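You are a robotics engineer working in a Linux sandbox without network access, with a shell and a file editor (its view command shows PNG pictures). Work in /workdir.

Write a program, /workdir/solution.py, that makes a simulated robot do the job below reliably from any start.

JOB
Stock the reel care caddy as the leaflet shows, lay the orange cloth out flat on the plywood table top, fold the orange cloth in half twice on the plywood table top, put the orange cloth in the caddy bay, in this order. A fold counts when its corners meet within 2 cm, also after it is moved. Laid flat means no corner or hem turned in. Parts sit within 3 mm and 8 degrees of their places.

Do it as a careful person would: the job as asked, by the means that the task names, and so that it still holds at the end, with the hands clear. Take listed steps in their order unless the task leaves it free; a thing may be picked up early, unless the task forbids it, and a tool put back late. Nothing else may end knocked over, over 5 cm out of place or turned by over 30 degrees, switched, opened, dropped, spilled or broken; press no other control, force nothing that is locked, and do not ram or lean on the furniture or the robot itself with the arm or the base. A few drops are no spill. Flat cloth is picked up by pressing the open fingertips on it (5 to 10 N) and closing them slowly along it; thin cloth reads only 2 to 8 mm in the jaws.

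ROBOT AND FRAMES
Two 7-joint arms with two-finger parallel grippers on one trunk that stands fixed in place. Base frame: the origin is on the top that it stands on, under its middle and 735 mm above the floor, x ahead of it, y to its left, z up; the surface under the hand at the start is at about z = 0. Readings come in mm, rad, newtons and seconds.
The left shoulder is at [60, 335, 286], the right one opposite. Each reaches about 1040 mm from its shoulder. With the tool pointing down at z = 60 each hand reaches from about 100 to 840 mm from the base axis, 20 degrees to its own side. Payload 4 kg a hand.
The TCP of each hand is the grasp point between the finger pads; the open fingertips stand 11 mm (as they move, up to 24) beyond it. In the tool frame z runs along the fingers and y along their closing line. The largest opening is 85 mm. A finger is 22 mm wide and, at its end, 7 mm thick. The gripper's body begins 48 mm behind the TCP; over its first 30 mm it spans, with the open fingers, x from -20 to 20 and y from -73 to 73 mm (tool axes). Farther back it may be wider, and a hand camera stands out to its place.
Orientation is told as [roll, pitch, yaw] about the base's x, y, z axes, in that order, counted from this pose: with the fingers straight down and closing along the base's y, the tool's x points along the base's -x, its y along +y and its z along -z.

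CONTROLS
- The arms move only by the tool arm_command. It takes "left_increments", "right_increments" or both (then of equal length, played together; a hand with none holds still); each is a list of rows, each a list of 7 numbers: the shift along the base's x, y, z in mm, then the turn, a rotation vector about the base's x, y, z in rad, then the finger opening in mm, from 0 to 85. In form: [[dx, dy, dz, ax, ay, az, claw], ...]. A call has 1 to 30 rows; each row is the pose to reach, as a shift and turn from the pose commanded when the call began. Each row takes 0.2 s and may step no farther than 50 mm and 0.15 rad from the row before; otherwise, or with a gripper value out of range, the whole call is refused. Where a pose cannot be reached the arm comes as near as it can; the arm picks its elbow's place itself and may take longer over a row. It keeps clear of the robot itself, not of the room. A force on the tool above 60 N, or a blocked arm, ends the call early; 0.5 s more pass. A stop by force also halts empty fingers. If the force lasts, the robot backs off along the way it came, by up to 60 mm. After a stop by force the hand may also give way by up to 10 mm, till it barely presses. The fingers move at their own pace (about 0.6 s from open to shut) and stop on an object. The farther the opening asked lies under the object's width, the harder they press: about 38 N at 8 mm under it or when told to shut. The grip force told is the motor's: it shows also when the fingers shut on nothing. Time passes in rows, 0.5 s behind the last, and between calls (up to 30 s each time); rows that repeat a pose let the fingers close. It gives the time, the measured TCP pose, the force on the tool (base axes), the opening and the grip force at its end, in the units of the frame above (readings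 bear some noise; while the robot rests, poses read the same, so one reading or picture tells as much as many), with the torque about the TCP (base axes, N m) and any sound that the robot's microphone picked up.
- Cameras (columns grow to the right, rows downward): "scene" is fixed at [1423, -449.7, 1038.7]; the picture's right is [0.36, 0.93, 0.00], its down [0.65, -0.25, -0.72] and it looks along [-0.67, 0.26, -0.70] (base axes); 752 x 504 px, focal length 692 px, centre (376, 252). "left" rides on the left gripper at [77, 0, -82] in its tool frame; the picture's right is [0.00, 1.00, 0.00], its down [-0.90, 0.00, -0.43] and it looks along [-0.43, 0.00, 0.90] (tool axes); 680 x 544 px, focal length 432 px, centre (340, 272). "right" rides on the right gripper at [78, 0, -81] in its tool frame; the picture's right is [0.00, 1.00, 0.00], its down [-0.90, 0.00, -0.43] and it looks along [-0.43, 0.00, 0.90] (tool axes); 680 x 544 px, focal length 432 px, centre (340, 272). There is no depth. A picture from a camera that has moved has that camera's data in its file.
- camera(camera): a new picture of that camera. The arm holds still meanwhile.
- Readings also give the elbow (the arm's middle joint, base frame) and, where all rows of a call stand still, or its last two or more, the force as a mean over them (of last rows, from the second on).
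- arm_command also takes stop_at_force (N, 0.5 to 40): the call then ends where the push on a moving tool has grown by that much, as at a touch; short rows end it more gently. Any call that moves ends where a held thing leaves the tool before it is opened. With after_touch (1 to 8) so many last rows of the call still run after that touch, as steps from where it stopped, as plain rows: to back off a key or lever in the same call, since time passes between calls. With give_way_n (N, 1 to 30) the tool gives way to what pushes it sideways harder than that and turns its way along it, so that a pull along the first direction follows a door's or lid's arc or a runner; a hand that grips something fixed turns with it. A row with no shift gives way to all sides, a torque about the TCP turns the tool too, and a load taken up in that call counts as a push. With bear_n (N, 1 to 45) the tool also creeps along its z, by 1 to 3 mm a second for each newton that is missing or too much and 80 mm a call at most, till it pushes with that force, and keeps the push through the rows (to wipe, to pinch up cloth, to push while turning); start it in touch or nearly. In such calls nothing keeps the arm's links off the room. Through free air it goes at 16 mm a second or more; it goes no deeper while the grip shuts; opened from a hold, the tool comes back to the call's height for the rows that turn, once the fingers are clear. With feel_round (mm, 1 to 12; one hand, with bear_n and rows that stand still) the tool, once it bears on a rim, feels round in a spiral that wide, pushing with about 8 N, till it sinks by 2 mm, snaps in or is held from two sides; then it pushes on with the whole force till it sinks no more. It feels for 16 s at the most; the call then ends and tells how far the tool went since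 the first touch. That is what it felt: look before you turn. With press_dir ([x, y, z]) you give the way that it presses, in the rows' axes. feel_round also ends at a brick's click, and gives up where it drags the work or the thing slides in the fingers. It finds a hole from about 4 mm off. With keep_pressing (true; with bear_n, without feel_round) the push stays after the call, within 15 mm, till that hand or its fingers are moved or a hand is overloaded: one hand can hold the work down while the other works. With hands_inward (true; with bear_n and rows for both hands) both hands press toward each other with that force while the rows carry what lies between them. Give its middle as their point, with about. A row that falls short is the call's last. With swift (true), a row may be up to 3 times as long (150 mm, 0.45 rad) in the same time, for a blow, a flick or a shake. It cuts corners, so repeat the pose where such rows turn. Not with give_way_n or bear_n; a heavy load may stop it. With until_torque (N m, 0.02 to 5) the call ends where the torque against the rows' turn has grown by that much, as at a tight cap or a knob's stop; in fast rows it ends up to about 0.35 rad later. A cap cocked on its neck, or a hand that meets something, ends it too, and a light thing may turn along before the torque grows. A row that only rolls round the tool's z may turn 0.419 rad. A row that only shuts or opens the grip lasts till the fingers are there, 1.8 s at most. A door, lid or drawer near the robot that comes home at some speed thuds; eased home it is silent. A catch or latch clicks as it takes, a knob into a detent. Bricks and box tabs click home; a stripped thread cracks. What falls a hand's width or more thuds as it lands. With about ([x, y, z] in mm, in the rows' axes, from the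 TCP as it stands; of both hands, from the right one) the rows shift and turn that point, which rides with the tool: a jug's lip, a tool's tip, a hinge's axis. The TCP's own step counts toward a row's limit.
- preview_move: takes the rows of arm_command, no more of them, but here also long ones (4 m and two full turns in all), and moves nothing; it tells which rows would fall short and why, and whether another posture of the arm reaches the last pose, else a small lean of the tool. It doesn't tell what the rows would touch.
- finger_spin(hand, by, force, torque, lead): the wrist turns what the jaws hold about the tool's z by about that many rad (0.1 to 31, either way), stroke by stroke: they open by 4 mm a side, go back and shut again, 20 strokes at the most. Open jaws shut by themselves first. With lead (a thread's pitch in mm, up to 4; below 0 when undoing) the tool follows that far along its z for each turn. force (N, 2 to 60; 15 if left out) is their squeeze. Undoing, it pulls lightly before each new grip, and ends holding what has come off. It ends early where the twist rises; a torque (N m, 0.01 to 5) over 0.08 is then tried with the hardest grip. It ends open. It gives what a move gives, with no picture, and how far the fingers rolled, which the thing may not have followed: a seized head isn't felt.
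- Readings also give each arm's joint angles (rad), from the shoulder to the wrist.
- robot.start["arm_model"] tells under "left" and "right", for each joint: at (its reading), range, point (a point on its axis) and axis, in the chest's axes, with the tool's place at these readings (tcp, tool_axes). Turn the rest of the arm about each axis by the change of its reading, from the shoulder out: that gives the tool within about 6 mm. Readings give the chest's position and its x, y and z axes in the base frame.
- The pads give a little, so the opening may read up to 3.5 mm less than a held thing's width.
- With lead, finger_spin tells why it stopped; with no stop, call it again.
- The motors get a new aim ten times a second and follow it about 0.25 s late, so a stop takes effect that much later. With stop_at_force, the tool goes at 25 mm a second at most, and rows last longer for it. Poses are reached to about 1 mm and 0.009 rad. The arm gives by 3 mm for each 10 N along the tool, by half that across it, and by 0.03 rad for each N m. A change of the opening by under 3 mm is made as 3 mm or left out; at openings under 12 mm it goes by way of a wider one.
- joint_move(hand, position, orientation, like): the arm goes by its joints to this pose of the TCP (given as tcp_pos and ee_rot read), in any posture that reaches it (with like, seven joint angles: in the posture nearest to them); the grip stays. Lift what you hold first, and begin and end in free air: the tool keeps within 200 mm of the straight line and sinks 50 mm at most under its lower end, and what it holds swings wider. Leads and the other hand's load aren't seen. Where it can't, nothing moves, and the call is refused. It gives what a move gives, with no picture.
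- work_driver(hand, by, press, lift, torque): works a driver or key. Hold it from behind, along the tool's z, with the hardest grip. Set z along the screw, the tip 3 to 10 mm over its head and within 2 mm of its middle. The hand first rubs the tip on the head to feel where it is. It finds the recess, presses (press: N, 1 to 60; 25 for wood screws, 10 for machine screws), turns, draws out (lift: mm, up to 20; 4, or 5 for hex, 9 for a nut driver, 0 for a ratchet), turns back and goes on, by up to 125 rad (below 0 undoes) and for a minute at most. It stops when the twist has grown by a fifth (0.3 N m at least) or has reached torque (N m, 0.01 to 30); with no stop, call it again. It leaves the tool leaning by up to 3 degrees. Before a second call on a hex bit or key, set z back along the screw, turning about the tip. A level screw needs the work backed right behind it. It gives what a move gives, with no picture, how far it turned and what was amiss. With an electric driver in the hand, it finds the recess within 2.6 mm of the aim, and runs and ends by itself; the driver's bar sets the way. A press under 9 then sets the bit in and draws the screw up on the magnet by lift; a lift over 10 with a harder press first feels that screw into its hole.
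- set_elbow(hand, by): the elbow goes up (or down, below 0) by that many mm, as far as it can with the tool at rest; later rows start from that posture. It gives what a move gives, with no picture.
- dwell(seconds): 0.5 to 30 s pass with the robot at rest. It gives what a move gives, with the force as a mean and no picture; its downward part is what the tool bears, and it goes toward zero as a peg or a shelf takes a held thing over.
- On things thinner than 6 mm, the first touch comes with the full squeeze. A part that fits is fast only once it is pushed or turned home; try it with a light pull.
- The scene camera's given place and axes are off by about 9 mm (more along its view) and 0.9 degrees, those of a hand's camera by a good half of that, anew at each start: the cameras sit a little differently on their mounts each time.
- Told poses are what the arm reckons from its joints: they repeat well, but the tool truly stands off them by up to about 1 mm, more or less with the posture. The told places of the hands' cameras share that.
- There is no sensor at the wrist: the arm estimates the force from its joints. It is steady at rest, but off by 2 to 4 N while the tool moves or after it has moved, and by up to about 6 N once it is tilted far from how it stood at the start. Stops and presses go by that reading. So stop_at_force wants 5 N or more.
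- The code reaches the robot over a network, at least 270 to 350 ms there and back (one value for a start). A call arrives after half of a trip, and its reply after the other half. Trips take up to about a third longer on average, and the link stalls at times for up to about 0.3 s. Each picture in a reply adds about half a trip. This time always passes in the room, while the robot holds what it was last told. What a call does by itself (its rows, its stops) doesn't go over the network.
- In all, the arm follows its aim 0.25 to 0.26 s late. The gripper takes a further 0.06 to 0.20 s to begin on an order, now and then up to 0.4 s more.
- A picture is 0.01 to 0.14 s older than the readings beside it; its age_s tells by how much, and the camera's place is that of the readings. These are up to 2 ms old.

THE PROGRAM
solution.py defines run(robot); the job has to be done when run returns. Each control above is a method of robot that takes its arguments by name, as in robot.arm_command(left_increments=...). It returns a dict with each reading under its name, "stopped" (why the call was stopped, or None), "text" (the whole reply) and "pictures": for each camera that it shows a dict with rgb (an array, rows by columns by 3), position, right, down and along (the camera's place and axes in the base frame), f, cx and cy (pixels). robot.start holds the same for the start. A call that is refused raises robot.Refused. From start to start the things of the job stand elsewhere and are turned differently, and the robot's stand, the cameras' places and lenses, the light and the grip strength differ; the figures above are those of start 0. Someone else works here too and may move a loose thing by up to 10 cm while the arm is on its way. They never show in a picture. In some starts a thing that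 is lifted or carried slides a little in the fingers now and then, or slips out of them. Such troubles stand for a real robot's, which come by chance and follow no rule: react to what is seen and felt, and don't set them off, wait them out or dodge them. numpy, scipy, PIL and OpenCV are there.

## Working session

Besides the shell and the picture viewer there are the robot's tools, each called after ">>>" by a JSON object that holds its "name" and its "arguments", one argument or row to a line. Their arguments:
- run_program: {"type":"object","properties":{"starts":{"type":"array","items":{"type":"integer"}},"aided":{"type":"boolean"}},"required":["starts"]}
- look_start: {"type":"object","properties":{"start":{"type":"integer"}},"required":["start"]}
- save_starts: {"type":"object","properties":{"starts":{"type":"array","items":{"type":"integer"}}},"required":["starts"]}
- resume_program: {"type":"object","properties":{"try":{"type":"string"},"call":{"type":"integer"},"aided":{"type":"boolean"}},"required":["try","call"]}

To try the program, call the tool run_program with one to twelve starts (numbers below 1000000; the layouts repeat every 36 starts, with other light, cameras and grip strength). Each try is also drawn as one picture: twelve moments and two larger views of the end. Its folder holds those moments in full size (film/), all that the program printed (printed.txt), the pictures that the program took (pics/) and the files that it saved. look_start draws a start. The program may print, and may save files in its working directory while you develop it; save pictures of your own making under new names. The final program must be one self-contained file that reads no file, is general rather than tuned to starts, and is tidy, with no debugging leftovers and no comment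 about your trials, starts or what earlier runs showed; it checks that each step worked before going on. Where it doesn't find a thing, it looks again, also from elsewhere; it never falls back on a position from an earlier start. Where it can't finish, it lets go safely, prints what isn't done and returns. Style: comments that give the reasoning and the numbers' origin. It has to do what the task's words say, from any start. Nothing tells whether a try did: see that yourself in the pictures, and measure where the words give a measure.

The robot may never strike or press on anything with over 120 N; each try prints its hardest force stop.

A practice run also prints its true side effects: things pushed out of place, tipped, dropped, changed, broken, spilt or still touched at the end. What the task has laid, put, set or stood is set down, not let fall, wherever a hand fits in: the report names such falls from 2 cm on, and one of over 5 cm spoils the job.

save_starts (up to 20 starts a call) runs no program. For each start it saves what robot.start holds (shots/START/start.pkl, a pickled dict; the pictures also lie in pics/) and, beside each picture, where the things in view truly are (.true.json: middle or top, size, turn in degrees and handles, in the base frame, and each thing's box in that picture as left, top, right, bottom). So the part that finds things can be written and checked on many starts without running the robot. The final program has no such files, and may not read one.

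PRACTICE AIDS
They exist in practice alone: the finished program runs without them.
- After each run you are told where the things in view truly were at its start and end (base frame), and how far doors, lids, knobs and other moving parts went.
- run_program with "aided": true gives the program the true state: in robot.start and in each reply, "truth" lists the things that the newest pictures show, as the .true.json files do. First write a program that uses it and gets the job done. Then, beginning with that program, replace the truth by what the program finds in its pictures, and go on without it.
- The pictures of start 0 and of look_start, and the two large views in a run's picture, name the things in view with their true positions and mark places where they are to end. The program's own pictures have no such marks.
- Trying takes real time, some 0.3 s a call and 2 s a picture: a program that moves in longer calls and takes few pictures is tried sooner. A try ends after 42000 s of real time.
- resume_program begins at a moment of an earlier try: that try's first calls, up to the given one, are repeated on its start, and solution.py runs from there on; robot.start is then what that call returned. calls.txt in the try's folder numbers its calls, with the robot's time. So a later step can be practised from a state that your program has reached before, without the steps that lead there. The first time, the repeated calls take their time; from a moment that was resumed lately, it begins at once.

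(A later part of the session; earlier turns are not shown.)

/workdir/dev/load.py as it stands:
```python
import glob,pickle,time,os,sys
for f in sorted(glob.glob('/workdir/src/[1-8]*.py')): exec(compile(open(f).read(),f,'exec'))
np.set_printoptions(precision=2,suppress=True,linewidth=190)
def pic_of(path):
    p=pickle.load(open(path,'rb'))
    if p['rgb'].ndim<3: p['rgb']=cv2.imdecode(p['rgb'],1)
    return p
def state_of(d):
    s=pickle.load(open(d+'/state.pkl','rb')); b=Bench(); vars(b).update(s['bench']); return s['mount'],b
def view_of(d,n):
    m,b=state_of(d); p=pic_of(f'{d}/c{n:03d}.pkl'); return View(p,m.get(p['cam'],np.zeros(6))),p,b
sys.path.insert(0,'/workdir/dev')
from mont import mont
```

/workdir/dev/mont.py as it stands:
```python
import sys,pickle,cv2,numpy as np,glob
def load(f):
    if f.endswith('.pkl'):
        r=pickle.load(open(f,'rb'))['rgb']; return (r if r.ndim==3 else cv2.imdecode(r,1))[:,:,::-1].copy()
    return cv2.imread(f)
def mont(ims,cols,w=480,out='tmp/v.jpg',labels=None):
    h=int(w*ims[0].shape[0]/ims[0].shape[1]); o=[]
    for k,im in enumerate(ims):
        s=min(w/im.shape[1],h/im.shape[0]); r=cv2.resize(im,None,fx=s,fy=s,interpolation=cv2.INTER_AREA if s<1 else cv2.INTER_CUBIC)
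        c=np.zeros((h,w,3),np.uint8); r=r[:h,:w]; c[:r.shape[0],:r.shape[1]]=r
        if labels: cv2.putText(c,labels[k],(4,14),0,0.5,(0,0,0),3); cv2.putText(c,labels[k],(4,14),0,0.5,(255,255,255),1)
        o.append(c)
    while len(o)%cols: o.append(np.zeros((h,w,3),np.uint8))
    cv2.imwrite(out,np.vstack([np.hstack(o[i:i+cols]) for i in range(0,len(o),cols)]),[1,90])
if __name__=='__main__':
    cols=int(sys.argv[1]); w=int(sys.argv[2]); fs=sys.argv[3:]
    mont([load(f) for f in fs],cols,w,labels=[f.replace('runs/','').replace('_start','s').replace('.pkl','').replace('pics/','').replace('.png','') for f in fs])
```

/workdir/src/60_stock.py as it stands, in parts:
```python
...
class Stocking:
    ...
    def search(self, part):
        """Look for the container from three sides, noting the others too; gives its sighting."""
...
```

>>> {"name": "run_program", "arguments": {
  "starts": [0,1,2,3,5,7,10,13,15,24,31,33],
  "aided": true
}}

```text
start 0: the program ran to its end; ended at 247 s after 127 calls; force stops 0; side effects: none; picture: runs/008_start0/film.png
truly, at the start (base frame, mm): grease jar middle [515.0, -77.0, 32.0], turned 42.0 degrees; polish jar middle [375.0, -77.0, 36.0], turned -42.0 degrees; cleaner bottle middle [445.0, -80.0, 52.0], turned 0.0 degrees; reel oil bottle middle [540.0, 8.0, 49.0], turned 57.0 degrees; swab tube middle [413.0, 6.0, 49.0], turned -19.0 degrees; wax stick middle [350.0, 3.0, 40.0], turned -57.0 degrees; graphite tube middle [477.0, 10.0, 46.0], turned 19.0 degrees; orange cloth middle [895.0, 69.0, 21.0], its own corners [[830.0, -16.0, 7.0], [904.0, 41.0, 1.0], [997.0, -5.0, 10.0], [840.0, 196.0, 1.0]], 29% lying open; plywood table top top [445.0, -2.0, 0.0], turned 0.0 degrees; caddy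 bay top [445.0, -28.0, 8.0], turned 0.0 degrees; caddy leaflet middle [418.0, 261.0, 133.0], turned 0.0 degrees; reel care caddy middle [445.0, -2.0, 14.0], turned 0.0 degrees
truly, at the end (base frame, mm): grease jar middle [336.0, 106.0, 32.0], turned 41.0 degrees; polish jar middle [385.0, 105.0, 36.0], turned -42.0 degrees; cleaner bottle middle [428.0, 106.0, 52.0], turned 1.0 degrees; reel oil bottle middle [468.0, 105.0, 49.0], turned 57.0 degrees; swab tube middle [503.0, 106.0, 49.0], turned -18.0 degrees; wax stick middle [535.0, 105.0, 40.0], turned -56.0 degrees; graphite tube middle [563.0, 107.0, 46.0], turned 18.0 degrees; orange cloth middle [895.0, 69.0, 21.0], its own corners [[830.0, -16.0, 7.0], [904.0, 41.0, 1.0], [997.0, -5.0, 10.0], [840.0, 196.0, 1.0]], 29% lying open; plywood table top top [445.0, -2.0, 0.0], turned 0.0 degrees; caddy bay top [444.0, -28.0, 8.0], turned 0.0 degrees; caddy leaflet middle [418.0, 261.0, 133.0], turned 0.0 degrees

start 1: the program ran to its end; ended at 382 s after 179 calls; force stops 0; side effects: none; picture: runs/008_start1/film.png
truly, at the start (base frame, mm): grease jar middle [310.0, -206.0, 32.0], turned -3.0 degrees; polish jar middle [211.0, -107.0, 36.0], turned -87.0 degrees; cleaner bottle middle [258.0, -159.0, 52.0], turned -45.0 degrees; reel oil bottle middle [388.0, -164.0, 49.0], turned 12.0 degrees; swab tube middle [296.0, -76.0, 49.0], turned -64.0 degrees; wax stick middle [250.0, -33.0, 40.0], turned -102.0 degrees; graphite tube middle [344.0, -118.0, 46.0], turned -26.0 degrees; orange cloth middle [638.0, -416.0, 19.0], its own corners [[525.0, -418.0, 3.0], [619.0, -446.0, 1.0], [632.0, -518.0, 20.0], [703.0, -278.0, 1.0]], 30% lying open; plywood table top top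 [313.0, -104.0, 0.0], turned -45.0 degrees; caddy bay top [295.0, -122.0, 8.0], turned -45.0 degrees; caddy leaflet middle [479.0, 113.0, 133.0], turned -42.0 degrees; reel care caddy middle [313.0, -104.0, 14.0], turned -45.0 degrees
truly, at the end (base frame, mm): grease jar middle [318.0, 47.0, 32.0], turned -4.0 degrees; polish jar middle [352.0, 12.0, 36.0], turned -87.0 degrees; cleaner bottle middle [382.0, -18.0, 52.0], turned -46.0 degrees; reel oil bottle middle [409.0, -46.0, 49.0], turned 11.0 degrees; swab tube middle [299.0, -77.0, 49.0], turned -65.0 degrees; wax stick middle [253.0, -34.0, 40.0], turned -103.0 degrees; graphite tube middle [346.0, -120.0, 46.0], turned -26.0 degrees; orange cloth middle [638.0, -416.0, 19.0], its own corners [[525.0, -418.0, 3.0], [619.0, -446.0, 1.0], [632.0, -518.0, 20.0], [703.0, -278.0, 1.0]], 30% lying open; plywood table top top [313.0, -104.0, 0.0], turned -45.0 degrees; caddy bay top [297.0, -124.0, 8.0], turned -46.0 degrees; reel care caddy middle [315.0, -106.0, 14.0], turned -46.0 degrees; caddy leaflet middle [479.0, 113.0, 133.0], turned -42.0 degrees
         ~~~~~~~~~~~~~~~~~~~~~~~~~~~~~~~~~~~~~~~~~~~~~^^^^^^^
  File "solution.py", line 896, in run
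    stocking.stock(part)
    ~~~~~~~~~~~~~~^^^^^^
  File "solution.py", line 888, in stock
    raise Trouble(f"the {part.name} isn't in its hole")
<run_path>.Trouble: the swab tube isn't in its hole

start 2: the program ran to its end; ended at 281 s after 129 calls; force stops 0; side effects: none; picture: runs/008_start2/film.png
truly, at the start (base frame, mm): grease jar middle [515.0, -77.0, 32.0], turned 42.0 degrees; polish jar middle [375.0, -77.0, 36.0], turned -42.0 degrees; cleaner bottle middle [445.0, -80.0, 52.0], turned 0.0 degrees; reel oil bottle middle [540.0, 8.0, 49.0], turned 57.0 degrees; swab tube middle [413.0, 6.0, 49.0], turned -19.0 degrees; wax stick middle [350.0, 3.0, 40.0], turned -57.0 degrees; graphite tube middle [477.0, 10.0, 46.0], turned 19.0 degrees; orange cloth middle [860.0, -2.0, 21.0], its own corners [[811.0, -85.0, 17.0], [878.0, -20.0, 1.0], [944.0, -46.0, 1.0], [778.0, 64.0, 1.0]], 25% lying open; plywood table top top [445.0, -2.0, 0.0], turned 0.0 degrees; caddy bay top [445.0, -28.0, 8.0], turned 0.0 degrees; caddy leaflet middle [477.0, 276.0, 133.0], turned 0.0 degrees; reel care caddy middle [445.0, -2.0, 14.0], turned 0.0 degrees
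truly, at the end (base frame, mm): grease jar middle [339.0, 105.0, 32.0], turned 40.0 degrees; polish jar middle [387.0, 106.0, 36.0], turned -41.0 degrees; cleaner bottle middle [430.0, 105.0, 52.0], turned 0.0 degrees; reel oil bottle middle [470.0, 105.0, 49.0], turned 56.0 degrees; swab tube middle [504.0, 107.0, 49.0], turned -18.0 degrees; wax stick middle [535.0, 106.0, 40.0], turned -56.0 degrees; graphite tube middle [565.0, 106.0, 46.0], turned 20.0 degrees; orange cloth middle [860.0, -2.0, 21.0], its own corners [[811.0, -85.0, 17.0], [878.0, -20.0, 1.0], [944.0, -46.0, 1.0], [778.0, 64.0, 1.0]], 25% lying open; plywood table top top [445.0, -2.0, 0.0], turned 0.0 degrees; caddy bay top [447.0, -28.0, 8.0], turned 0.0 degrees; caddy leaflet middle [477.0, 276.0, 133.0], turned 0.0 degrees

start 3: the program ran to its end; ended at 234 s after 123 calls; force stops 0; side effects: none; picture: runs/008_start3/film.png
truly, at the start (base frame, mm): grease jar middle [515.0, -77.0, 32.0], turned 42.0 degrees; polish jar middle [375.0, -77.0, 36.0], turned -42.0 degrees; cleaner bottle middle [445.0, -80.0, 52.0], turned 0.0 degrees; reel oil bottle middle [540.0, 8.0, 49.0], turned 57.0 degrees; swab tube middle [413.0, 6.0, 49.0], turned -19.0 degrees; wax stick middle [350.0, 3.0, 40.0], turned -57.0 degrees; graphite tube middle [477.0, 10.0, 46.0], turned 19.0 degrees; orange cloth middle [885.0, 43.0, 22.0], its own corners [[837.0, -48.0, 8.0], [886.0, 22.0, 1.0], [945.0, 14.0, 1.0], [793.0, 123.0, 1.0]], 24% lying open; plywood table top top [445.0, -2.0, 0.0], turned 0.0 degrees; caddy bay top [445.0, -28.0, 8.0], turned 0.0 degrees; caddy leaflet middle [464.0, 256.0, 133.0], turned 0.0 degrees; reel care caddy middle [445.0, -2.0, 14.0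], turned 0.0 degrees
truly, at the end (base frame, mm): grease jar middle [509.0, -95.0, 32.0], turned 29.0 degrees; polish jar middle [385.0, 105.0, 36.0], turned -42.0 degrees; cleaner bottle middle [430.0, 105.0, 52.0], turned 0.0 degrees; reel oil bottle middle [469.0, 105.0, 49.0], turned 57.0 degrees; swab tube middle [503.0, 105.0, 49.0], turned -15.0 degrees; wax stick middle [536.0, 105.0, 40.0], turned -57.0 degrees; graphite tube middle [564.0, 106.0, 46.0], turned 19.0 degrees; orange cloth middle [885.0, 43.0, 22.0], its own corners [[837.0, -48.0, 8.0], [886.0, 22.0, 1.0], [945.0, 14.0, 1.0], [793.0, 123.0, 1.0]], 24% lying open; plywood table top top [445.0, -2.0, 0.0], turned 0.0 degrees; caddy bay top [445.0, -28.0, 8.0], turned 0.0 degrees; caddy leaflet middle [464.0, 256.0, 133.0], turned 0.0 degrees

start 5: the program ran to its end; ended at 60 s after 26 calls; force stops 0; side effects: none; picture: runs/008_start5/film.png
truly, at the start (base frame, mm): grease jar middle [465.0, -77.0, 32.0], turned 42.0 degrees; polish jar middle [325.0, -77.0, 36.0], turned -42.0 degrees; cleaner bottle middle [395.0, -80.0, 52.0], turned 0.0 degrees; reel oil bottle middle [490.0, 8.0, 49.0], turned 57.0 degrees; swab tube middle [363.0, 6.0, 49.0], turned -19.0 degrees; wax stick middle [300.0, 3.0, 40.0], turned -57.0 degrees; graphite tube middle [427.0, 10.0, 46.0], turned 19.0 degrees; orange cloth middle [814.0, 4.0, 20.0], its own corners [[729.0, -65.0, 2.0], [802.0, -36.0, 1.0], [938.0, -69.0, 25.0], [774.0, 142.0, 1.0]], 33% lying open; plywood table top top [395.0, -2.0, 0.0], turned 0.0 degrees; caddy bay top [395.0, -28.0, 8.0], turned 0.0 degrees; caddy leaflet middle [419.0, 267.0, 133.0], turned 3.0 degrees; reel care caddy middle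 [395.0, -2.0, 14.0], turned 0.0 degrees
truly, at the end (base frame, mm): grease jar middle [465.0, -77.0, 32.0], turned 42.0 degrees; polish jar middle [325.0, -77.0, 36.0], turned -42.0 degrees; cleaner bottle middle [395.0, -80.0, 52.0], turned 0.0 degrees; reel oil bottle middle [490.0, 8.0, 49.0], turned 57.0 degrees; swab tube middle [363.0, 6.0, 49.0], turned -19.0 degrees; wax stick middle [300.0, 3.0, 40.0], turned -57.0 degrees; graphite tube middle [427.0, 10.0, 46.0], turned 19.0 degrees; orange cloth middle [814.0, 4.0, 20.0], its own corners [[729.0, -65.0, 2.0], [802.0, -36.0, 1.0], [938.0, -69.0, 25.0], [774.0, 142.0, 1.0]], 33% lying open; plywood table top top [395.0, -2.0, 0.0], turned 0.0 degrees; caddy bay top [395.0, -28.0, 8.0], turned 0.0 degrees; reel care caddy middle [395.0, -2.0, 14.0], turned 0.0 degrees; caddy leaflet middle [419.0, 267.0, 133.0], turned 3.0 degrees
  File "solution.py", line 733, in survey
    calibrate(rig, bench, hand)
    ~~~~~~~~~^^^^^^^^^^^^^^^^^^
  File "solution.py", line 715, in calibrate
    raise Trouble(f"the {hand} camera couldn't be calibrated on the caddy")
<run_path>.Trouble: the right camera couldn't be calibrated on the caddy

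start 7: the program ran to its end; ended at 273 s after 133 calls; force stops 0; side effects: none; picture: runs/008_start7/film.png
truly, at the start (base frame, mm): grease jar middle [515.0, -77.0, 32.0], turned 42.0 degrees; polish jar middle [375.0, -77.0, 36.0], turned -42.0 degrees; cleaner bottle middle [445.0, -80.0, 52.0], turned 0.0 degrees; reel oil bottle middle [540.0, 8.0, 49.0], turned 57.0 degrees; swab tube middle [413.0, 6.0, 49.0], turned -19.0 degrees; wax stick middle [350.0, 3.0, 40.0], turned -57.0 degrees; graphite tube middle [477.0, 10.0, 46.0], turned 19.0 degrees; orange cloth middle [891.0, -31.0, 21.0], its own corners [[849.0, -123.0, 8.0], [891.0, -68.0, 1.0], [979.0, -51.0, 28.0], [795.0, 62.0, 1.0]], 30% lying open; plywood table top top [445.0, -2.0, 0.0], turned 0.0 degrees; caddy bay top [445.0, -28.0, 8.0], turned 0.0 degrees; caddy leaflet middle [413.0, 271.0, 133.0], turned -2.0 degrees; reel care caddy middle [445.0, -2.0, 14.0], turned 0.0 degrees
truly, at the end (base frame, mm): grease jar middle [516.0, -101.0, 32.0], turned 52.0 degrees; polish jar middle [387.0, 106.0, 36.0], turned -41.0 degrees; cleaner bottle middle [431.0, 105.0, 52.0], turned 0.0 degrees; reel oil bottle middle [471.0, 105.0, 49.0], turned 57.0 degrees; swab tube middle [506.0, 106.0, 49.0], turned -19.0 degrees; wax stick middle [536.0, 106.0, 40.0], turned -56.0 degrees; graphite tube middle [565.0, 106.0, 46.0], turned 20.0 degrees; orange cloth middle [891.0, -31.0, 21.0], its own corners [[849.0, -123.0, 8.0], [891.0, -68.0, 1.0], [979.0, -51.0, 28.0], [795.0, 62.0, 1.0]], 30% lying open; plywood table top top [445.0, -2.0, 0.0], turned 0.0 degrees; caddy bay top [447.0, -28.0, 8.0], turned 0.0 degrees; caddy leaflet middle [413.0, 271.0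, 133.0], turned -2.0 degrees

start 10: the program ran to its end; ended at 261 s after 131 calls; force stops 0; side effects: none; picture: runs/008_start10/film.png
truly, at the start (base frame, mm): grease jar middle [515.0, -77.0, 32.0], turned 42.0 degrees; polish jar middle [375.0, -77.0, 36.0], turned -42.0 degrees; cleaner bottle middle [445.0, -80.0, 52.0], turned 0.0 degrees; reel oil bottle middle [540.0, 8.0, 49.0], turned 57.0 degrees; swab tube middle [413.0, 6.0, 49.0], turned -19.0 degrees; wax stick middle [350.0, 3.0, 40.0], turned -57.0 degrees; graphite tube middle [477.0, 10.0, 46.0], turned 19.0 degrees; orange cloth middle [872.0, -4.0, 21.0], its own corners [[808.0, -84.0, 10.0], [889.0, -30.0, 2.0], [961.0, -72.0, 8.0], [794.0, 85.0, 1.0]], 24% lying open; plywood table top top [445.0, -2.0, 0.0], turned 0.0 degrees; caddy bay top [445.0, -28.0, 8.0], turned 0.0 degrees; caddy leaflet middle [463.0, 258.0, 133.0], turned -1.0 degrees; reel care caddy middle [445.0, -2.0, 14.0], turned 0.0 degrees
truly, at the end (base frame, mm): grease jar middle [337.0, 107.0, 32.0], turned 42.0 degrees; polish jar middle [386.0, 107.0, 36.0], turned -42.0 degrees; cleaner bottle middle [445.0, -80.0, 52.0], turned 0.0 degrees; reel oil bottle middle [540.0, 8.0, 49.0], turned 57.0 degrees; swab tube middle [413.0, 6.0, 49.0], turned -19.0 degrees; wax stick middle [350.0, 3.0, 40.0], turned -57.0 degrees; graphite tube middle [477.0, 10.0, 46.0], turned 19.0 degrees; orange cloth middle [872.0, -4.0, 21.0], its own corners [[808.0, -84.0, 10.0], [889.0, -30.0, 2.0], [961.0, -72.0, 8.0], [794.0, 85.0, 1.0]], 24% lying open; plywood table top top [445.0, -2.0, 0.0], turned 0.0 degrees; caddy bay top [445.0, -28.0, 8.0], turned 0.0 degrees; reel care caddy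 middle [445.0, -2.0, 14.0], turned 0.0 degrees; caddy leaflet middle [463.0, 258.0, 133.0], turned -1.0 degrees
    ~~~~~~~~~~~~~~~~~~~~~~~~~~~~~~~~~~~~~~~~~~~~~^^^^^^^
  File "solution.py", line 896, in run
    stocking.stock(part)
    ~~~~~~~~~~~~~~^^^^^^
  File "solution.py", line 888, in stock
    raise Trouble(f"the {part.name} isn't in its hole")
<run_path>.Trouble: the cleaner bottle isn't in its hole

start 13: the program ran to its end; ended at 367 s after 195 calls; force stops 0; side effects: none; picture: runs/008_start13/film.png
truly, at the start (base frame, mm): grease jar middle [515.0, -77.0, 32.0], turned 42.0 degrees; polish jar middle [375.0, -77.0, 36.0], turned -42.0 degrees; cleaner bottle middle [445.0, -80.0, 52.0], turned 0.0 degrees; reel oil bottle middle [540.0, 8.0, 49.0], turned 57.0 degrees; swab tube middle [413.0, 6.0, 49.0], turned -19.0 degrees; wax stick middle [350.0, 3.0, 40.0], turned -57.0 degrees; graphite tube middle [477.0, 10.0, 46.0], turned 19.0 degrees; orange cloth middle [904.0, -7.0, 21.0], its own corners [[831.0, -73.0, 6.0], [920.0, -44.0, 2.0], [961.0, -86.0, 1.0], [839.0, 77.0, 1.0]], 23% lying open; plywood table top top [445.0, -2.0, 0.0], turned 0.0 degrees; caddy bay top [445.0, -28.0, 8.0], turned 0.0 degrees; caddy leaflet middle [459.0, 265.0, 133.0], turned -4.0 degrees; reel care caddy middle [445.0, -2.0, 14.0], turned 0.0 degrees
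truly, at the end (base frame, mm): grease jar middle [337.0, 105.0, 32.0], turned 42.0 degrees; polish jar middle [385.0, 106.0, 36.0], turned -42.0 degrees; cleaner bottle middle [429.0, 106.0, 52.0], turned 0.0 degrees; reel oil bottle middle [469.0, 104.0, 49.0], turned 57.0 degrees; swab tube middle [505.0, 105.0, 49.0], turned -19.0 degrees; wax stick middle [536.0, 104.0, 40.0], turned -58.0 degrees; graphite tube middle [564.0, 104.0, 46.0], turned 19.0 degrees; orange cloth middle [904.0, -7.0, 21.0], its own corners [[831.0, -73.0, 6.0], [920.0, -44.0, 2.0], [961.0, -86.0, 1.0], [839.0, 77.0, 1.0]], 23% lying open; plywood table top top [445.0, -2.0, 0.0], turned 0.0 degrees; caddy bay top [445.0, -29.0, 8.0], turned 0.0 degrees; caddy leaflet middle [459.0, 265.0, 133.0], turned -4.0 degrees

start 15: the program ran to its end; ended at 344 s after 167 calls; force stops 0; side effects: none; picture: runs/008_start15/film.png
truly, at the start (base frame, mm): grease jar middle [310.0, -206.0, 32.0], turned -3.0 degrees; polish jar middle [211.0, -107.0, 36.0], turned -87.0 degrees; cleaner bottle middle [258.0, -159.0, 52.0], turned -45.0 degrees; reel oil bottle middle [388.0, -164.0, 49.0], turned 12.0 degrees; swab tube middle [296.0, -76.0, 49.0], turned -64.0 degrees; wax stick middle [250.0, -33.0, 40.0], turned -102.0 degrees; graphite tube middle [344.0, -118.0, 46.0], turned -26.0 degrees; orange cloth middle [617.0, -402.0, 21.0], its own corners [[527.0, -444.0, 5.0], [609.0, -433.0, 1.0], [697.0, -499.0, 40.0], [618.0, -274.0, 1.0]], 30% lying open; plywood table top top [313.0, -104.0, 0.0], turned -45.0 degrees; caddy bay top [295.0, -122.0, 8.0], turned -45.0 degrees; caddy leaflet middle [472.0, 108.0, 133.0], turned -42.0 degrees; reel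 care caddy middle [313.0, -104.0, 14.0], turned -45.0 degrees
truly, at the end (base frame, mm): grease jar middle [314.0, 48.0, 32.0], turned -3.0 degrees; polish jar middle [349.0, 15.0, 36.0], turned -87.0 degrees; cleaner bottle middle [379.0, -17.0, 52.0], turned -45.0 degrees; reel oil bottle middle [407.0, -45.0, 49.0], turned 12.0 degrees; swab tube middle [432.0, -70.0, 49.0], turned -64.0 degrees; wax stick middle [454.0, -93.0, 40.0], turned -102.0 degrees; graphite tube middle [474.0, -113.0, 46.0], turned -26.0 degrees; orange cloth middle [617.0, -402.0, 21.0], its own corners [[527.0, -444.0, 5.0], [609.0, -433.0, 1.0], [697.0, -499.0, 40.0], [618.0, -274.0, 1.0]], 30% lying open; plywood table top top [313.0, -104.0, 0.0], turned -45.0 degrees; caddy bay top [295.0, -123.0, 8.0], turned -45.0 degrees

start 24: the program ran to its end; ended at 242 s after 125 calls; force stops 0; side effects: none; picture: runs/008_start24/film.png
truly, at the start (base frame, mm): grease jar middle [465.0, -77.0, 32.0], turned 42.0 degrees; polish jar middle [325.0, -77.0, 36.0], turned -42.0 degrees; cleaner bottle middle [395.0, -80.0, 52.0], turned 0.0 degrees; reel oil bottle middle [490.0, 8.0, 49.0], turned 57.0 degrees; swab tube middle [363.0, 6.0, 49.0], turned -19.0 degrees; wax stick middle [300.0, 3.0, 40.0], turned -57.0 degrees; graphite tube middle [427.0, 10.0, 46.0], turned 19.0 degrees; orange cloth middle [845.0, 69.0, 23.0], its own corners [[796.0, -14.0, 8.0], [857.0, 46.0, 1.0], [923.0, 28.0, 1.0], [770.0, 147.0, 1.0]], 23% lying open; plywood table top top [395.0, -2.0, 0.0], turned 0.0 degrees; caddy bay top [395.0, -28.0, 8.0], turned 0.0 degrees; caddy leaflet middle [401.0, 266.0, 133.0], turned 0.0 degrees; reel care caddy middle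 [395.0, -2.0, 14.0], turned 0.0 degrees
truly, at the end (base frame, mm): grease jar middle [287.0, 105.0, 32.0], turned 41.0 degrees; polish jar middle [336.0, 105.0, 36.0], turned -42.0 degrees; cleaner bottle middle [378.0, 105.0, 52.0], turned 0.0 degrees; reel oil bottle middle [418.0, 105.0, 49.0], turned 56.0 degrees; swab tube middle [454.0, 105.0, 49.0], turned -19.0 degrees; wax stick middle [486.0, 105.0, 40.0], turned -57.0 degrees; graphite tube middle [514.0, 105.0, 46.0], turned 19.0 degrees; orange cloth middle [845.0, 69.0, 23.0], its own corners [[796.0, -14.0, 8.0], [857.0, 46.0, 1.0], [923.0, 28.0, 1.0], [770.0, 147.0, 1.0]], 23% lying open; plywood table top top [395.0, -2.0, 0.0], turned 0.0 degrees; caddy bay top [395.0, -28.0, 8.0], turned 0.0 degrees; caddy leaflet middle [401.0, 266.0, 133.0], turned 0.0 degrees

start 31: the program ran to its end; ended at 270 s after 133 calls; force stops 0; side effects: none; picture: runs/008_start31/film.png
truly, at the start (base frame, mm): grease jar middle [274.0, -312.0, 32.0], turned -3.0 degrees; polish jar middle [175.0, -214.0, 36.0], turned -87.0 degrees; cleaner bottle middle [223.0, -265.0, 52.0], turned -45.0 degrees; reel oil bottle middle [352.0, -270.0, 49.0], turned 12.0 degrees; swab tube middle [261.0, -182.0, 49.0], turned -64.0 degrees; wax stick middle [214.0, -139.0, 40.0], turned -102.0 degrees; graphite tube middle [309.0, -224.0, 46.0], turned -26.0 degrees; orange cloth middle [617.0, -481.0, 22.0], its own corners [[520.0, -480.0, 7.0], [599.0, -493.0, 1.0], [615.0, -552.0, 10.0], [647.0, -352.0, 1.0]], 26% lying open; plywood table top top [278.0, -210.0, 0.0], turned -45.0 degrees; caddy bay top [260.0, -228.0, 8.0], turned -45.0 degrees; caddy leaflet middle [469.0,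 -18.0, 133.0], turned -40.0 degrees; reel care caddy middle [278.0, -210.0, 14.0], turned -45.0 degrees
truly, at the end (base frame, mm): grease jar middle [279.0, -58.0, 32.0], turned -18.0 degrees; polish jar middle [313.0, -92.0, 36.0], turned -87.0 degrees; cleaner bottle middle [343.0, -123.0, 52.0], turned -37.0 degrees; reel oil bottle middle [372.0, -150.0, 49.0], turned 12.0 degrees; swab tube middle [345.0, -150.0, 70.0], turned -56.0 degrees; wax stick middle [419.0, -198.0, 40.0], turned -102.0 degrees; graphite tube middle [439.0, -218.0, 46.0], turned -34.0 degrees; orange cloth middle [617.0, -481.0, 22.0], its own corners [[520.0, -480.0, 7.0], [599.0, -493.0, 1.0], [615.0, -552.0, 10.0], [647.0, -352.0, 1.0]], 26% lying open; plywood table top top [278.0, -210.0, 0.0], turned -45.0 degrees; caddy bay top [260.0, -229.0, 8.0], turned -45.0 degrees

start 33: the program ran to its end; ended at 257 s after 127 calls; force stops 0; side effects: none; picture: runs/008_start33/film.png
truly, at the start (base frame, mm): grease jar middle [274.0, -312.0, 32.0], turned -3.0 degrees; polish jar middle [175.0, -214.0, 36.0], turned -87.0 degrees; cleaner bottle middle [223.0, -265.0, 52.0], turned -45.0 degrees; reel oil bottle middle [352.0, -270.0, 49.0], turned 12.0 degrees; swab tube middle [261.0, -182.0, 49.0], turned -64.0 degrees; wax stick middle [214.0, -139.0, 40.0], turned -102.0 degrees; graphite tube middle [309.0, -224.0, 46.0], turned -26.0 degrees; orange cloth middle [649.0, -482.0, 20.0], its own corners [[540.0, -499.0, 15.0], [634.0, -507.0, 1.0], [687.0, -574.0, 44.0], [696.0, -367.0, 1.0]], 31% lying open; plywood table top top [278.0, -210.0, 0.0], turned -45.0 degrees; caddy leaflet middle [479.0, -28.0, 133.0], turned -45.0 degrees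; reel care caddy middle [278.0, -210.0, 14.0], turned -45.0 degrees
truly, at the end (base frame, mm): grease jar middle [279.0, -57.0, 32.0], turned -18.0 degrees; polish jar middle [313.0, -92.0, 36.0], turned -87.0 degrees; cleaner bottle middle [344.0, -123.0, 52.0], turned -45.0 degrees; reel oil bottle middle [371.0, -151.0, 49.0], turned 12.0 degrees; swab tube middle [397.0, -176.0, 49.0], turned -64.0 degrees; wax stick middle [417.0, -198.0, 40.0], turned -103.0 degrees; graphite tube middle [439.0, -218.0, 46.0], turned -26.0 degrees; orange cloth middle [649.0, -482.0, 20.0], its own corners [[540.0, -499.0, 15.0], [634.0, -507.0, 1.0], [687.0, -574.0, 44.0], [696.0, -367.0, 1.0]], 31% lying open; plywood table top top [278.0, -210.0, 0.0], turned -45.0 degrees; caddy bay top [260.0, -228.0, 8.0], turned -45.0 degrees
```

```bash
cd /workdir; for s in 0 1 2 3 7 10 13 15 24 31 33; do echo "== $s $(grep -E '^  #[0-9]+ [0-9]+s' runs/008_start$s/log.txt | tail -1 | cut -c1-22)"; grep -E "hover|near|lowered|felt|seat" runs/008_start$s/log.txt | grep -v '#' | awk '{printf "%s; ", $0} /seat/{print ""}' | sed -E 's/(jar|bottle|tube|stick) //g; s/; [a-z ]+ (hover|near|lowered|felt|seat)/; \1/g; s/ +/ /g; s/\[ /[/g; s/ -?[0-9.]+ ?\]/]/g; s/lowered True/low/g' | cut -c1-230; done 2>&1 | head -100
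```

```text
== 0   #127 246s/804r   | r
grease hover 0.48 [0.7 -0.9]; near 0.52 [0.5 0.4]; low -0.1; seat 0.48 0.15 [0. 0.3]; 
polish hover 0.61 [0.9 -0.1]; near 0.58 [0.1 0.2]; low 0.1; seat 0.58 0.34 [0.2 -0.7]; 
cleaner hover 0.53 [0.6 -0.8]; near 0.46 [-0.5 0.9]; low 0.0; seat 0.55 0.3 [0.9 0.]; 
reel oil hover 0.42 [1.2 -0.8]; near 0.61 [-0.7 -0.1]; low -0.1; seat 0.11 0.21 [4.6 -0.5]; 
swab hover 0.58 [0.2 0.8]; near 0.49 [0.2 -0.6]; low 0.1; seat 0.51 0.25 [0.4 0.]; 
wax hover 0.46 [1. -0.2]; near 0.6 [-0.1 0.2]; low 0.0; seat 0.38 0.05 [1. -0.6]; 
graphite hover 0.52 [0.6 -0.8]; near 0.58 [-0.4 0.8]; low 20.1; felt -0.4; seat 0.41 0.21 [0.5 0.4]; 
== 1   #179 382s/1164r   | 
grease hover 0.43 [-0.3 -0.9]; near 0.46 [0.4 0.9]; low 0.2; seat 0.43 0.17 [-0.6 0.3]; 
polish hover 0.63 [-0.1 0.2]; near 0.62 [0.1 0.1]; low -0.4; seat 0.58 0.36 [-0.3 0.9]; 
cleaner hover 0.58 [0. -0.5]; near 0.35 [-0.2 0.5]; low -0.1; seat 0.49 0.34 [-0.1 0.]; 
reel oil hover 0.49 [0.1 -0.9]; near 0.42 [-0.5 -0.3]; low 18.6; felt -0.7; seat 0.53 0.04 [1.9 -3.1]; 
swab hover 0.59 [2.1 -2.4]; near 0.29 [-0.8 0.]; hover 0.58 [-1.4 -0.8]; near 0.27 [-0.8 0.5]; hover 0.61 [-0.6 -0.1]; near 0.29 [-0.8 0.]; hover 0.6 [-0.6 -0.2]; near 0.28 [-0.9 0.2]; hover 0.57 [-0.8 0.]; near 0.28 [-0.5 0.2]; h
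== 2   #129 281s/917r   | r
grease hover 0.42 [0. -1.]; near 0.54 [-0.2 -0.2]; low 18.9; felt -1.5; seat 0.47 0.18 [0. -1.9]; 
polish hover 0.69 [3.7 0.3]; near 0.73 [0.1 -0.3]; low -0.2; seat 0.66 0.4 [0.1 -0.2]; 
cleaner hover 0.56 [3.9 0.3]; near 0.41 [-0.8 0.1]; low -0.0; seat 0.58 0.35 [0.6 -0.6]; 
reel oil hover 0.55 [1.1 -1.2]; near 0.61 [-0.4 -0.1]; low -0.5; seat 0.48 0.19 [0.2 -0.2]; 
swab hover 0.61 [-0.6 0.5]; near 0.52 [-0.6 0.]; low 17.1; felt -0.3; seat 0.53 0.24 [0.5 0.3]; 
wax hover 0.51 [-0.4 1.2]; near 0.71 [-0.1 0.1]; low -0.5; seat 0.47 0.05 [-0.3 -0.7]; 
graphite hover 0.58 [0.2 -1.8]; near 0.66 [-1.3 0.2]; low -0.4; seat 0.41 0.16 [1.6 -0.7]; 
== 3   #123 234s/736r   | r
grease hover 0.57 [0.7 -0.1]; near 0.64 [-0.1 -0.5]; seat 0.15 0.15 [-4.6 -4.6]; 
polish hover 0.74 [0.3 0.]; near 0.7 [0.3 0.]; low -0.2; seat 0.67 0.39 [-0.6 -0.4]; 
cleaner hover 0.68 [0.4 -0.4]; near 0.43 [-0.5 0.5]; low -0.3; seat 0.62 0.36 [1. -0.7]; 
reel oil hover 0.62 [0.9 -0.6]; near 0.69 [-1.2 0.7]; low -0.1; seat 0.62 0.21 [1. -1.1]; 
swab hover 0.68 [-0.4 0.]; near 0.57 [-0.5 0.3]; low -0.5; seat 0.61 0.36 [-0.8 -0.9]; 
wax hover 0.49 [0. 0.1]; near 0.68 [-0.6 0.1]; low -1.0; seat 0.52 0.09 [0.6 -1.2]; 
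graphite hover 0.7 [0. -0.7]; near 0.7 [-0.7 0.6]; low -0.2; seat 0.55 0.25 [0.5 -0.4]; 
== 7   #133 273s/878r   | r
grease hover 0.49 [-0.3 -0.6]; near 0.61 [-0.1 -0.4]; seat 0.15 0.15 [-4.6 -4.6]; 
polish hover 0.69 [-0.7 0.7]; near 0.72 [-0.1 -0.6]; low -0.1; seat 0.65 0.37 [-0.6 0.8]; 
cleaner hover 0.62 [-0.4 -0.8]; near 0.44 [-0.7 0.2]; low 0.1; seat 0.57 0.31 [1.1 -1.]; 
reel oil hover 0.52 [-0.9 0.5]; near 0.62 [-0.4 0.]; low -0.2; seat 0.59 0.22 [0.5 -1.4]; 
swab hover 0.57 [-0.6 0.7]; near 0.59 [-0.7 0.1]; low -0.1; seat 0.57 0.29 [0.3 0.1]; 
wax hover 0.49 [0. -0.2]; near 0.71 [-0.8 0.5]; low 18.0; felt -1.0; seat 0.49 0.05 [0. -0.4]; 
graphite hover 0.5 [1.8 -0.5]; near 0.7 [-1.1 0.5]; low -0.1; seat 0.43 0.21 [1.1 -0.5]; 
== 10   #131 261s/751r   | r
grease hover 0.45 [0.5 0.3]; near 0.47 [0.6 0.3]; low 0.2; seat 0.47 0.17 [-0.2 -0.3]; 
polish hover 0.56 [0.9 -0.8]; near 0.53 [0.2 0.2]; low -0.4; seat 0.49 0.29 [0.9 0.6]; 
cleaner hover 0.49 [-0.1 0.1]; near 0.3 [-0.4 -0.4]; hover 0.49 [0.2 0.1]; near 0.31 [-0.7 -0.7]; hover 0.49 [0.1 -0.3]; near 0.26 [2.2 0.]; hover 0.48 [0.3 -0.1]; near 0.31 [-0.5 -0.2]; hover 0.46 [0.3 -0.4]; near 0.28 [2.2 -0.1]
== 13   #195 367s/1122r   | 
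grease hover 0.51 [1.2 1.1]; near 0.6 [0.3 -0.2]; low 0.0; seat 0.54 0.15 [0.2 -0.4]; 
polish hover 0.7 [1.3 0.1]; near 0.69 [0.5 0.4]; low -0.9; seat 0.65 0.36 [-0.4 0.6]; 
cleaner hover 0.68 [0.9 0.2]; near 0.31 [-0.5 0.7]; hover 0.65 [0.6 0.2]; near 0.32 [-0.1 0.9]; hover 0.62 [0.9 -0.1]; near 0.32 [-0.1 0.7]; hover 0.64 [0.9 0.4]; near 0.31 [0. 0.5]; hover 0.64 [0.3 0.5]; near 0.31 [0. 0.3]; hover
reel oil hover 0.49 [0.6 1.5]; near 0.6 [-0.4 0.4]; low -0.1; seat 0.55 0.19 [0.7 -0.1]; 
swab hover 0.69 [0.4 0.2]; near 0.38 [-0.6 0.4]; low -0.2; seat 0.65 0.28 [1.1 0.2]; 
wax hover 0.58 [0.3 0.]; near 0.73 [-0.2 0.3]; low -0.3; seat 0.52 0.06 [0.3 0.1]; 
graphite hover 0.61 [0.2 0.2]; near 0.62 [-0.7 1.]; low -0.8; seat 0.39 0.19 [0.4 -0.2]; 
== 15   #167 344s/1027r   | 
grease hover 0.41 [1.3 -0.7]; near 0.49 [0.5 0.3]; low -0.1; seat 0.52 0.14 [0. -0.5]; 
polish hover 0.65 [0.9 1.2]; near 0.62 [0. -0.4]; low -0.2; seat 0.64 0.3 [0.4 1.]; 
cleaner hover 0.6 [0.1 0.2]; near 0.33 [0. 0.3]; hover 0.6 [0.4 0.3]; near 0.33 [-0.4 0.2]; hover 0.58 [0.2 0.4]; near 0.33 [0.2 0.3]; hover 0.61 [0.6 0.]; near 0.34 [0. -0.1]; low -0.3; seat 0.54 0.23 [1. -1.3]; 
reel oil hover 0.39 [0.3 -0.3]; near 0.48 [-0.8 0.4]; low 0.0; seat 0.37 0.13 [0. -1.4]; 
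swab hover 0.51 [-0.6 0.4]; near 0.41 [-0.5 0.7]; low -1.0; seat 0.45 0.19 [0.7 -1.6]; 
wax hover 0.42 [0.2 0.4]; near 0.58 [-0.4 0.4]; low 0.2; seat 0.35 0.05 [-0.2 -1.2]; 
graphite hover 0.39 [0.7 -0.6]; near 0.58 [-0.7 1.4]; low 0.1; seat 0.32 0.14 [-0.1 -2.4]; 
== 24   #125 241s/750r   | r
grease hover 0.54 [0.5 -0.2]; near 0.58 [0.1 -0.3]; low -0.1; seat 0.53 0.15 [0.4 -0.8]; 
polish hover 0.69 [0.4 0.3]; near 0.72 [0.3 -0.3]; low -1.1; seat 0.64 0.38 [0. -0.6]; 
cleaner hover 0.65 [1. -0.8]; near 0.39 [-0.5 0.]; low -1.2; seat 0.59 0.38 [0.2 -1.4]; 
reel oil hover 0.55 [1. -0.5]; near 0.61 [-0.2 0.2]; low 0.0; seat 0.56 0.27 [0.1 -1.4]; 
swab hover 0.66 [-0.3 0.1]; near 0.5 [-0.3 0.1]; low -0.2; seat 0.6 0.33 [-0.4 -0.8]; 
wax hover 0.53 [0.1 -0.3]; near 0.69 [-0.4 -0.1]; low 0.0; seat 0.52 0.07 [0.2 -1.4]; 
graphite hover 0.66 [0.7 -0.3]; near 0.78 [-1.3 0.4]; low -0.1; seat 0.55 0.23 [1.2 -1.5]; 
== 31   #133 270s/852r   | l
grease hover 0.04 [4. -2.7]; hover 0.48 [-0.4 -0.8]; near 0.52 [-0.1 0.1]; low -0.0; seat 0.46 0.11 [0.4 -0.8]; 
polish hover 0.62 [0.2 0.4]; near 0.61 [-0.1 -0.1]; low -1.0; seat 0.54 0.28 [0.3 0.2]; 
cleaner hover 0.5 [-0.5 -0.7]; near 0.36 [-1. 0.5]; low 1.4; seat 0.56 0.33 [-0.4 -1.3]; 
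reel oil hover 0.42 [-0.2 -1.1]; near 0.43 [-0.6 0.5]; low 0.0; seat 0.38 0.12 [1.3 -1.1]; 
swab hover 0.58 [-0.2 0.4]; near 0.43 [-0.3 0.7]; seat 0.01 0.01 [-3.5 4.1]; 
wax hover 0.44 [-0.2 0.]; near 0.63 [0.3 0.]; low -0.2; seat 0.41 0.05 [-0.6 -0.4]; 
graphite hover 0.5 [-0.2 0.4]; near 0.54 [-1.2 0.5]; low 17.9; felt 0.0; seat 0.33 0.11 [0.8 -1.7]; 
== 33   #127 256s/828r   | l
grease hover 0.54 [0.1 -0.7]; near 0.59 [0.6 0.4]; low -0.2; seat 0.5 0.15 [-0.3 0.5]; 
polish hover 0.71 [0.4 -0.1]; near 0.7 [0.2 -0.4]; low -0.2; seat 0.64 0.31 [0.8 -0.1]; 
cleaner hover 0.56 [-0.3 -1.]; near 0.4 [-0.6 0.6]; low 0.1; seat 0.55 0.28 [0.6 -0.9]; 
reel oil hover 0.5 [1.4 0.2]; near 0.58 [-0.8 0.9]; low -0.0; seat 0.06 0.14 [3.9 -4.5]; 
swab hover 0.63 [-0.4 0.5]; near 0.48 [-0.2 0.4]; low -0.2; seat 0.51 0.21 [0.9 -0.4]; 
wax hover 0.6 [0.3 0.]; near 0.73 [-0.2 -0.2]; low -0.2; seat 0.47 0.05 [-0.6 0.2]; 
graphite hover 0.55 [0.1 0.5]; near 0.59 [-0.5 1.1]; low 19.4; felt -0.2; seat 0.38 0.17 [0.7 -0.6]; 
```

```bash
cd /workdir; for s in 3 7 31; do echo == $s; grep -B3 -A5 STOP runs/008_start$s/log.txt | grep -B3 -A5 "left the tool" | cut -c1-330; done; grep -A12 "grease jar hover 0.04" runs/008_start31/log.txt | cut -c1-120; grep -B14 "graphite tube felt" runs/008_start0/log.txt | cut -c1-300; cat runs/008_start5/log.txt | cut -c1-120 | tail -22 | head -12; grep survey runs/008_start*/log.txt | sed -E 's/np.float64//g; s/array//g' | cut -c1-140
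```

```text
== 3
  #32 picture right
grease jar near 0.64 [ -0.1  -0.5 -48. ]
  #33 76s/233r   | r [516.2 -77.9  55.4] F[ 0 -2 -1] w38.2 g21 q3,5,6,7 [-0.6  0.6  0.9 -1. ] ez556
  #34 78s/242r   | r [478.  -38.8 168.9] F[ 3 -2 -1] w32.0 g0 q3,5,6,7 [-0.7  0.5  1.1 -1. ] ez607 STOP: stopped in row 6 (right hand): the held thing left the tool; the commanded pose is now the measured one TXT: heard: thud
  #35 80s/245r   | r [477.8 -38.6 169.1] F[ 1 -4  0] w51.1 g0 q3,5,6,7 [-0.7  0.5  1.1 -1. ] ez607
  #36 81s/248r   | r [478.  -38.3 134.3] F[ 1 -2 -1] w51.1 g0 q3,5,6,7 [-0.7  0.5  1.1 -1. ] ez597
  #37 82s/252r   | r [478.  -38.5 134.3] F[ 1 -1 -1] w85.3 g0 q3,5,6,7 [-0.7  0.5  1.1 -1. ] ez597
  #38 picture right
grease jar seat 0.15 0.15 [-4.6 -4.6  0. ]
== 7
  #32 picture right
grease jar near 0.61 [ -0.1  -0.4 -48. ]
  #33 79s/241r   | r [515.4 -76.2  56.3] F[0 2 2] w38.0 g18 q3,5,6,7 [-0.5  0.5  0.9 -0.9] ez562
  #34 81s/250r   | r [487.6 -47.3 168.1] F[1 2 0] w33.5 g0 q3,5,6,7 [-0.7  0.4  1.1 -0.9] ez609 STOP: stopped in row 6 (right hand): the held thing left the tool; the commanded pose is now the measured one
  #35 82s/253r   | r [487.5 -47.2 168. ] F[2 1 0] w51.2 g0 q3,5,6,7 [-0.7  0.4  1.1 -0.9] ez609
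  #36 84s/256r   | r [487.8 -47.3 135.5] F[-1  2  0] w51.6 g0 q3,5,6,7 [-0.6  0.5  1.  -1. ] ez599
  #37 85s/259r   | r [487.6 -47.7 135. ] F[0 2 0] w85.2 g0 q3,5,6,7 [-0.6  0.5  1.  -1. ] ez599
  #38 picture right
grease jar seat 0.15 0.15 [-4.6 -4.6  0. ]
== 31
  #98 picture left
swab tube near 0.43 [ -0.3   0.7 -48. ]
  #99 211s/663r   | l [ 260.5 -181.6   56. ] F[-1 -1  1] w20.7 g19 q3,5,6,7 [-0.3  0.3  0.9 -0.6] ez563
  #100 213s/671r   | l [ 397.3 -175.   149.2] F[-1  0  0] w16.0 g0 q3,5,6,7 [-0.3  0.2  1.2 -0.3] ez559 STOP: stopped in row 9 (left hand): the held thing left the tool; the commanded pose is now the measured one
  #101 215s/674r   | l [ 397.3 -174.8  149. ] F[-1  0  0] w34.0 g0 q3,5,6,7 [-0.3  0.2  1.2 -0.3] ez559
  #102 216s/676r   | l [ 397.1 -175.1  135.4] F[ 0 -1  1] w34.0 g0 q3,5,6,7 [-0.3  0.2  1.2 -0.3] ez555
  #103 217s/680r   | l [ 396.7 -175.4  134.9] F[ 0 -1  0] w85.3 g0 q3,5,6,7 [-0.3  0.2  1.2 -0.3] ez555
  #104 picture left
swab tube seat 0.01 0.01 [-3.5  4.1  0. ]
grease jar hover 0.04 [ 4.  -2.7  0. ]
  #34 88s/275r   | l [ 258.2 -226.2  299.4] F[-1 -1  0] w85.3 g0 q3,5,6,7 [-0.3  0.2  1.6 -0.1] ez597
  #35 picture left
grease jar 0.12 [ 69.9 -73.6   8. ]
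polish jar 0.53 [-69.7 -74.9   8. ]
cleaner bottle 0.05 [  4.1 -76.3   8. ]
reel oil bottle 0.07 [93.8  6.6  8. ]
swab tube 0.37 [-31.5   8.    8. ]
wax stick 0.46 [-95.2   5.3   8. ]
graphite tube 0.24 [32.7 12.1  8. ]
  #36 92s/290r   | l [ 258.2 -227.4  300. ] F[ 0 -1  0] w85.3 g0 q3,5,6,7 [-0.5  0.4  1.6  1. ] ez589
  #37 picture left
grease jar 0.23 [ 69.9 -74.1   8. ]
  #112 216s/706r   | r [477.4   9.8 135.8] F[0 1 0] w85.0 g0 q3,5,6,7 [-0.5  0.4  1.1 -1. ] ez590
  #113 picture right
graphite tube hover 0.52 [ 0.6 -0.8  0. ]
  #114 218s/712r   | r [477.8   9.3 134.7] F[-2  1  1] w36.8 g0 q3,5,6,7 [-0.5  0.4  1.1 -1. ] ez590
  #115 222s/721r  {'stop_at_force': 8} | r [477.4   9.1  55.4] F[0 2 1] w36.8 g0 q3,5,6,7 [-0.5  0.5  0.9 -1. ] ez558
  #116 picture right
graphite tube near 0.58 [ -0.4   0.8 -48. ]
  #117 224s/728r   | r [478.8   8.6  56. ] F[0 0 1] w14.0 g19 q3,5,6,7 [-0.5  0.5  0.9 -1. ] ez558
  #118 228s/738r   | r [564.6 106.   84.4] F[0 0 0] w14.0 g18 q3,5,6,7 [-0.5  0.5  1.3 -0.9] ez476
  #119 picture right
  #120 230s/746r  {'stop_at_force': 6} | r [566.5 105.6  76.1] F[-2  0  3] w14.0 g18 q3,5,6,7 [-0.5  0.5  1.3 -0.9] ez471 STOP: stopped in row 2 (right hand): the force on the tool changed by as much as was asked; the commanded pose now l
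graphite tube lowered True 20.1
  #121 236s/772r  {'bear_n': 9, 'feel_round': 4} | r [563.2 106.6  55.6] F[-1  0  2] w14.0 g18 q3,5,6,7 [-0.5  0.4  1.3 -0.9] ez461 STOP: stopped in row 3 (right hand): it sank and bears again, or is held from two sides; the commanded pose is now t
  #122 238s/778r  {'stop_at_force': 6} | r [563.4 106.6  55.6] F[0 0 2] w14.0 g18 q3,5,6,7 [-0.5  0.4  1.3 -0.9] ez461 STOP: stopped in row 1 (right hand): the force on the tool changed by as much as was asked; the commanded pose now l
graphite tube felt -0.4
  #19 50s/153r   | r [397.   61.4 320.8] F[-1  0 -1] w85.3 g0 q3,5,6,7 [-0.8  0.4  1.6 -0.3] ez632
  #20 picture right
  #21 53s/164r   | r [396.4  63.  229. ] F[2 0 2] w85.3 g0 q3,5,6,7 [-1.1  0.7  1.4  0.7] ez587
  #22 picture right
  #23 56s/172r   | r [396.3  62.5 300.9] F[ 1  0 -1] w85.3 g0 q3,5,6,7 [-0.9  0.5  1.5  0.2] ez619
  #24 picture right
  #25 59s/183r   | r [397.1  62.5 239.9] F[ 0 -1  2] w85.3 g0 q3,5,6,7 [-0.7  0.4  1.3 -0.9] ez627
  #26 picture right
Traceback (most recent call last):
  File "solution.py", line 939, in run
    try: (dev_run if 'dev_run' in globals() else _run)(PROXY)
         ~~~~~~~~~~~~~~~~~~~~~~~~~~~~~~~~~~~~~~~~~~~~~^^^^^^^
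runs/008_start0/log.txt:survey {'left': ([445.02,  -2.63,  -0.  ]), 'right': ([445.28,  -2.49,  -0.  ])} ((-250.0), (35.0), (155.0)) {'left'
runs/008_start1/log.txt:survey {'left': ([ 313.36, -102.42,   -0.79]), 'right': ([ 313.71, -103.4 ,   -0.78])} ((-260.0), (175.0), (130.0)) 
runs/008_start10/log.txt:survey {'left': ([444.27,  -2.88,  -0.  ]), 'right': ([443.41,  -2.89,  -0.01])} ((-205.0), (85.0), (155.0)) {'left
runs/008_start13/log.txt:survey {'left': ([445.5 ,  -2.46,   0.  ]), 'right': ([444.17,  -3.76,  -0.01])} ((-210.0), (70.0), (160.0)) {'left
runs/008_start15/log.txt:survey {'left': ([ 313.21, -103.5 ,   -0.79]), 'right': ([ 313.28, -104.24,   -0.79])} ((-285.0), (175.0), (155.0))
runs/008_start2/log.txt:survey {'left': ([445.08,  -2.48,   0.  ]), 'right': ([445.52,  -2.6 ,   0.01])} ((-185.0), (95.0), (170.0)) {'left'
runs/008_start24/log.txt:survey {'left': ([394.39,  -3.04,  -0.  ]), 'right': ([394.15,  -2.79,  -0.  ])} ((-220.0), (60.0), (160.0)) {'left
runs/008_start3/log.txt:survey {'left': ([444.47,  -3.15,  -0.  ]), 'right': ([445.07,  -2.92,  -0.  ])} ((-200.0), (80.0), (145.0)) {'left'
runs/008_start31/log.txt:survey {'left': ([ 276.56, -208.33,   -0.79]), 'right': ([ 276.68, -209.95,   -0.78])} ((-240.0), (100.0), (160.0))
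runs/008_start33/log.txt:survey {'left': ([ 277.5 , -209.07,   -0.79]), 'right': ([ 278.01, -209.37,   -0.78])} ((-220.0), (110.0), (160.0))
runs/008_start5/log.txt:    bench = survey(rig)
runs/008_start5/log.txt:  File "solution.py", line 949, in survey
runs/008_start5/log.txt:    bench = _survey(rig); save_state(rig, bench)
runs/008_start5/log.txt:  File "solution.py", line 733, in survey
runs/008_start7/log.txt:survey {'left': ([445.02,  -1.52,   0.  ]), 'right': ([445.31,  -1.75,   0.  ])} ((-255.0), (20.0), (160.0)) {'left'
```

```bash
cd /workdir; cat > dev/t9.py <<'E'
exec(open('/workdir/dev/load.py').read())
import re
def num(d,pat,k=0):
    L=open(d+'/log.txt').read().split('\n'); i=[j for j,l in enumerate(L) if re.search(pat,l)][k]
    while 'picture' not in L[i]: i-=1
    return int(re.search(r'#(\d+)',L[i]).group(1))
ims=[];lab=[]
for s,pat in ((0,'oil bottle seat'),(33,'oil bottle seat'),(31,'grease jar hover'),(31,'graphite tube seat'),(10,'cleaner bottle near'),(1,'swab tube near')):
    d=f'runs/008_start{s}'; n=num(d,pat); ims.append(pic_of(f'{d}/c{n:03d}.pkl')['rgb'][:,:,::-1].copy()); lab.append(f'{s} {pat}')
ims.append(pic_of('runs/008_start0/c119.pkl')['rgb'][:,:,::-1].copy()); lab.append('0 in hand')
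ims.append(pic_of('runs/008_start31/c035.pkl')['rgb'][:,:,::-1].copy()); lab.append('31 search')
for s in (0,7,31,1):
    m,b=state_of(f'runs/008_start{s}'); im=np.dstack([b.top*120+(b.room>0)*100]*3).astype(np.uint8); ims.append(np.ascontiguousarray(im.transpose(1,0,2)[::-1,::-1])); lab.append(f'map {s}')
mont(ims,4,465,labels=lab)
E
python3 dev/t9.py
```

```text
(no output)
```

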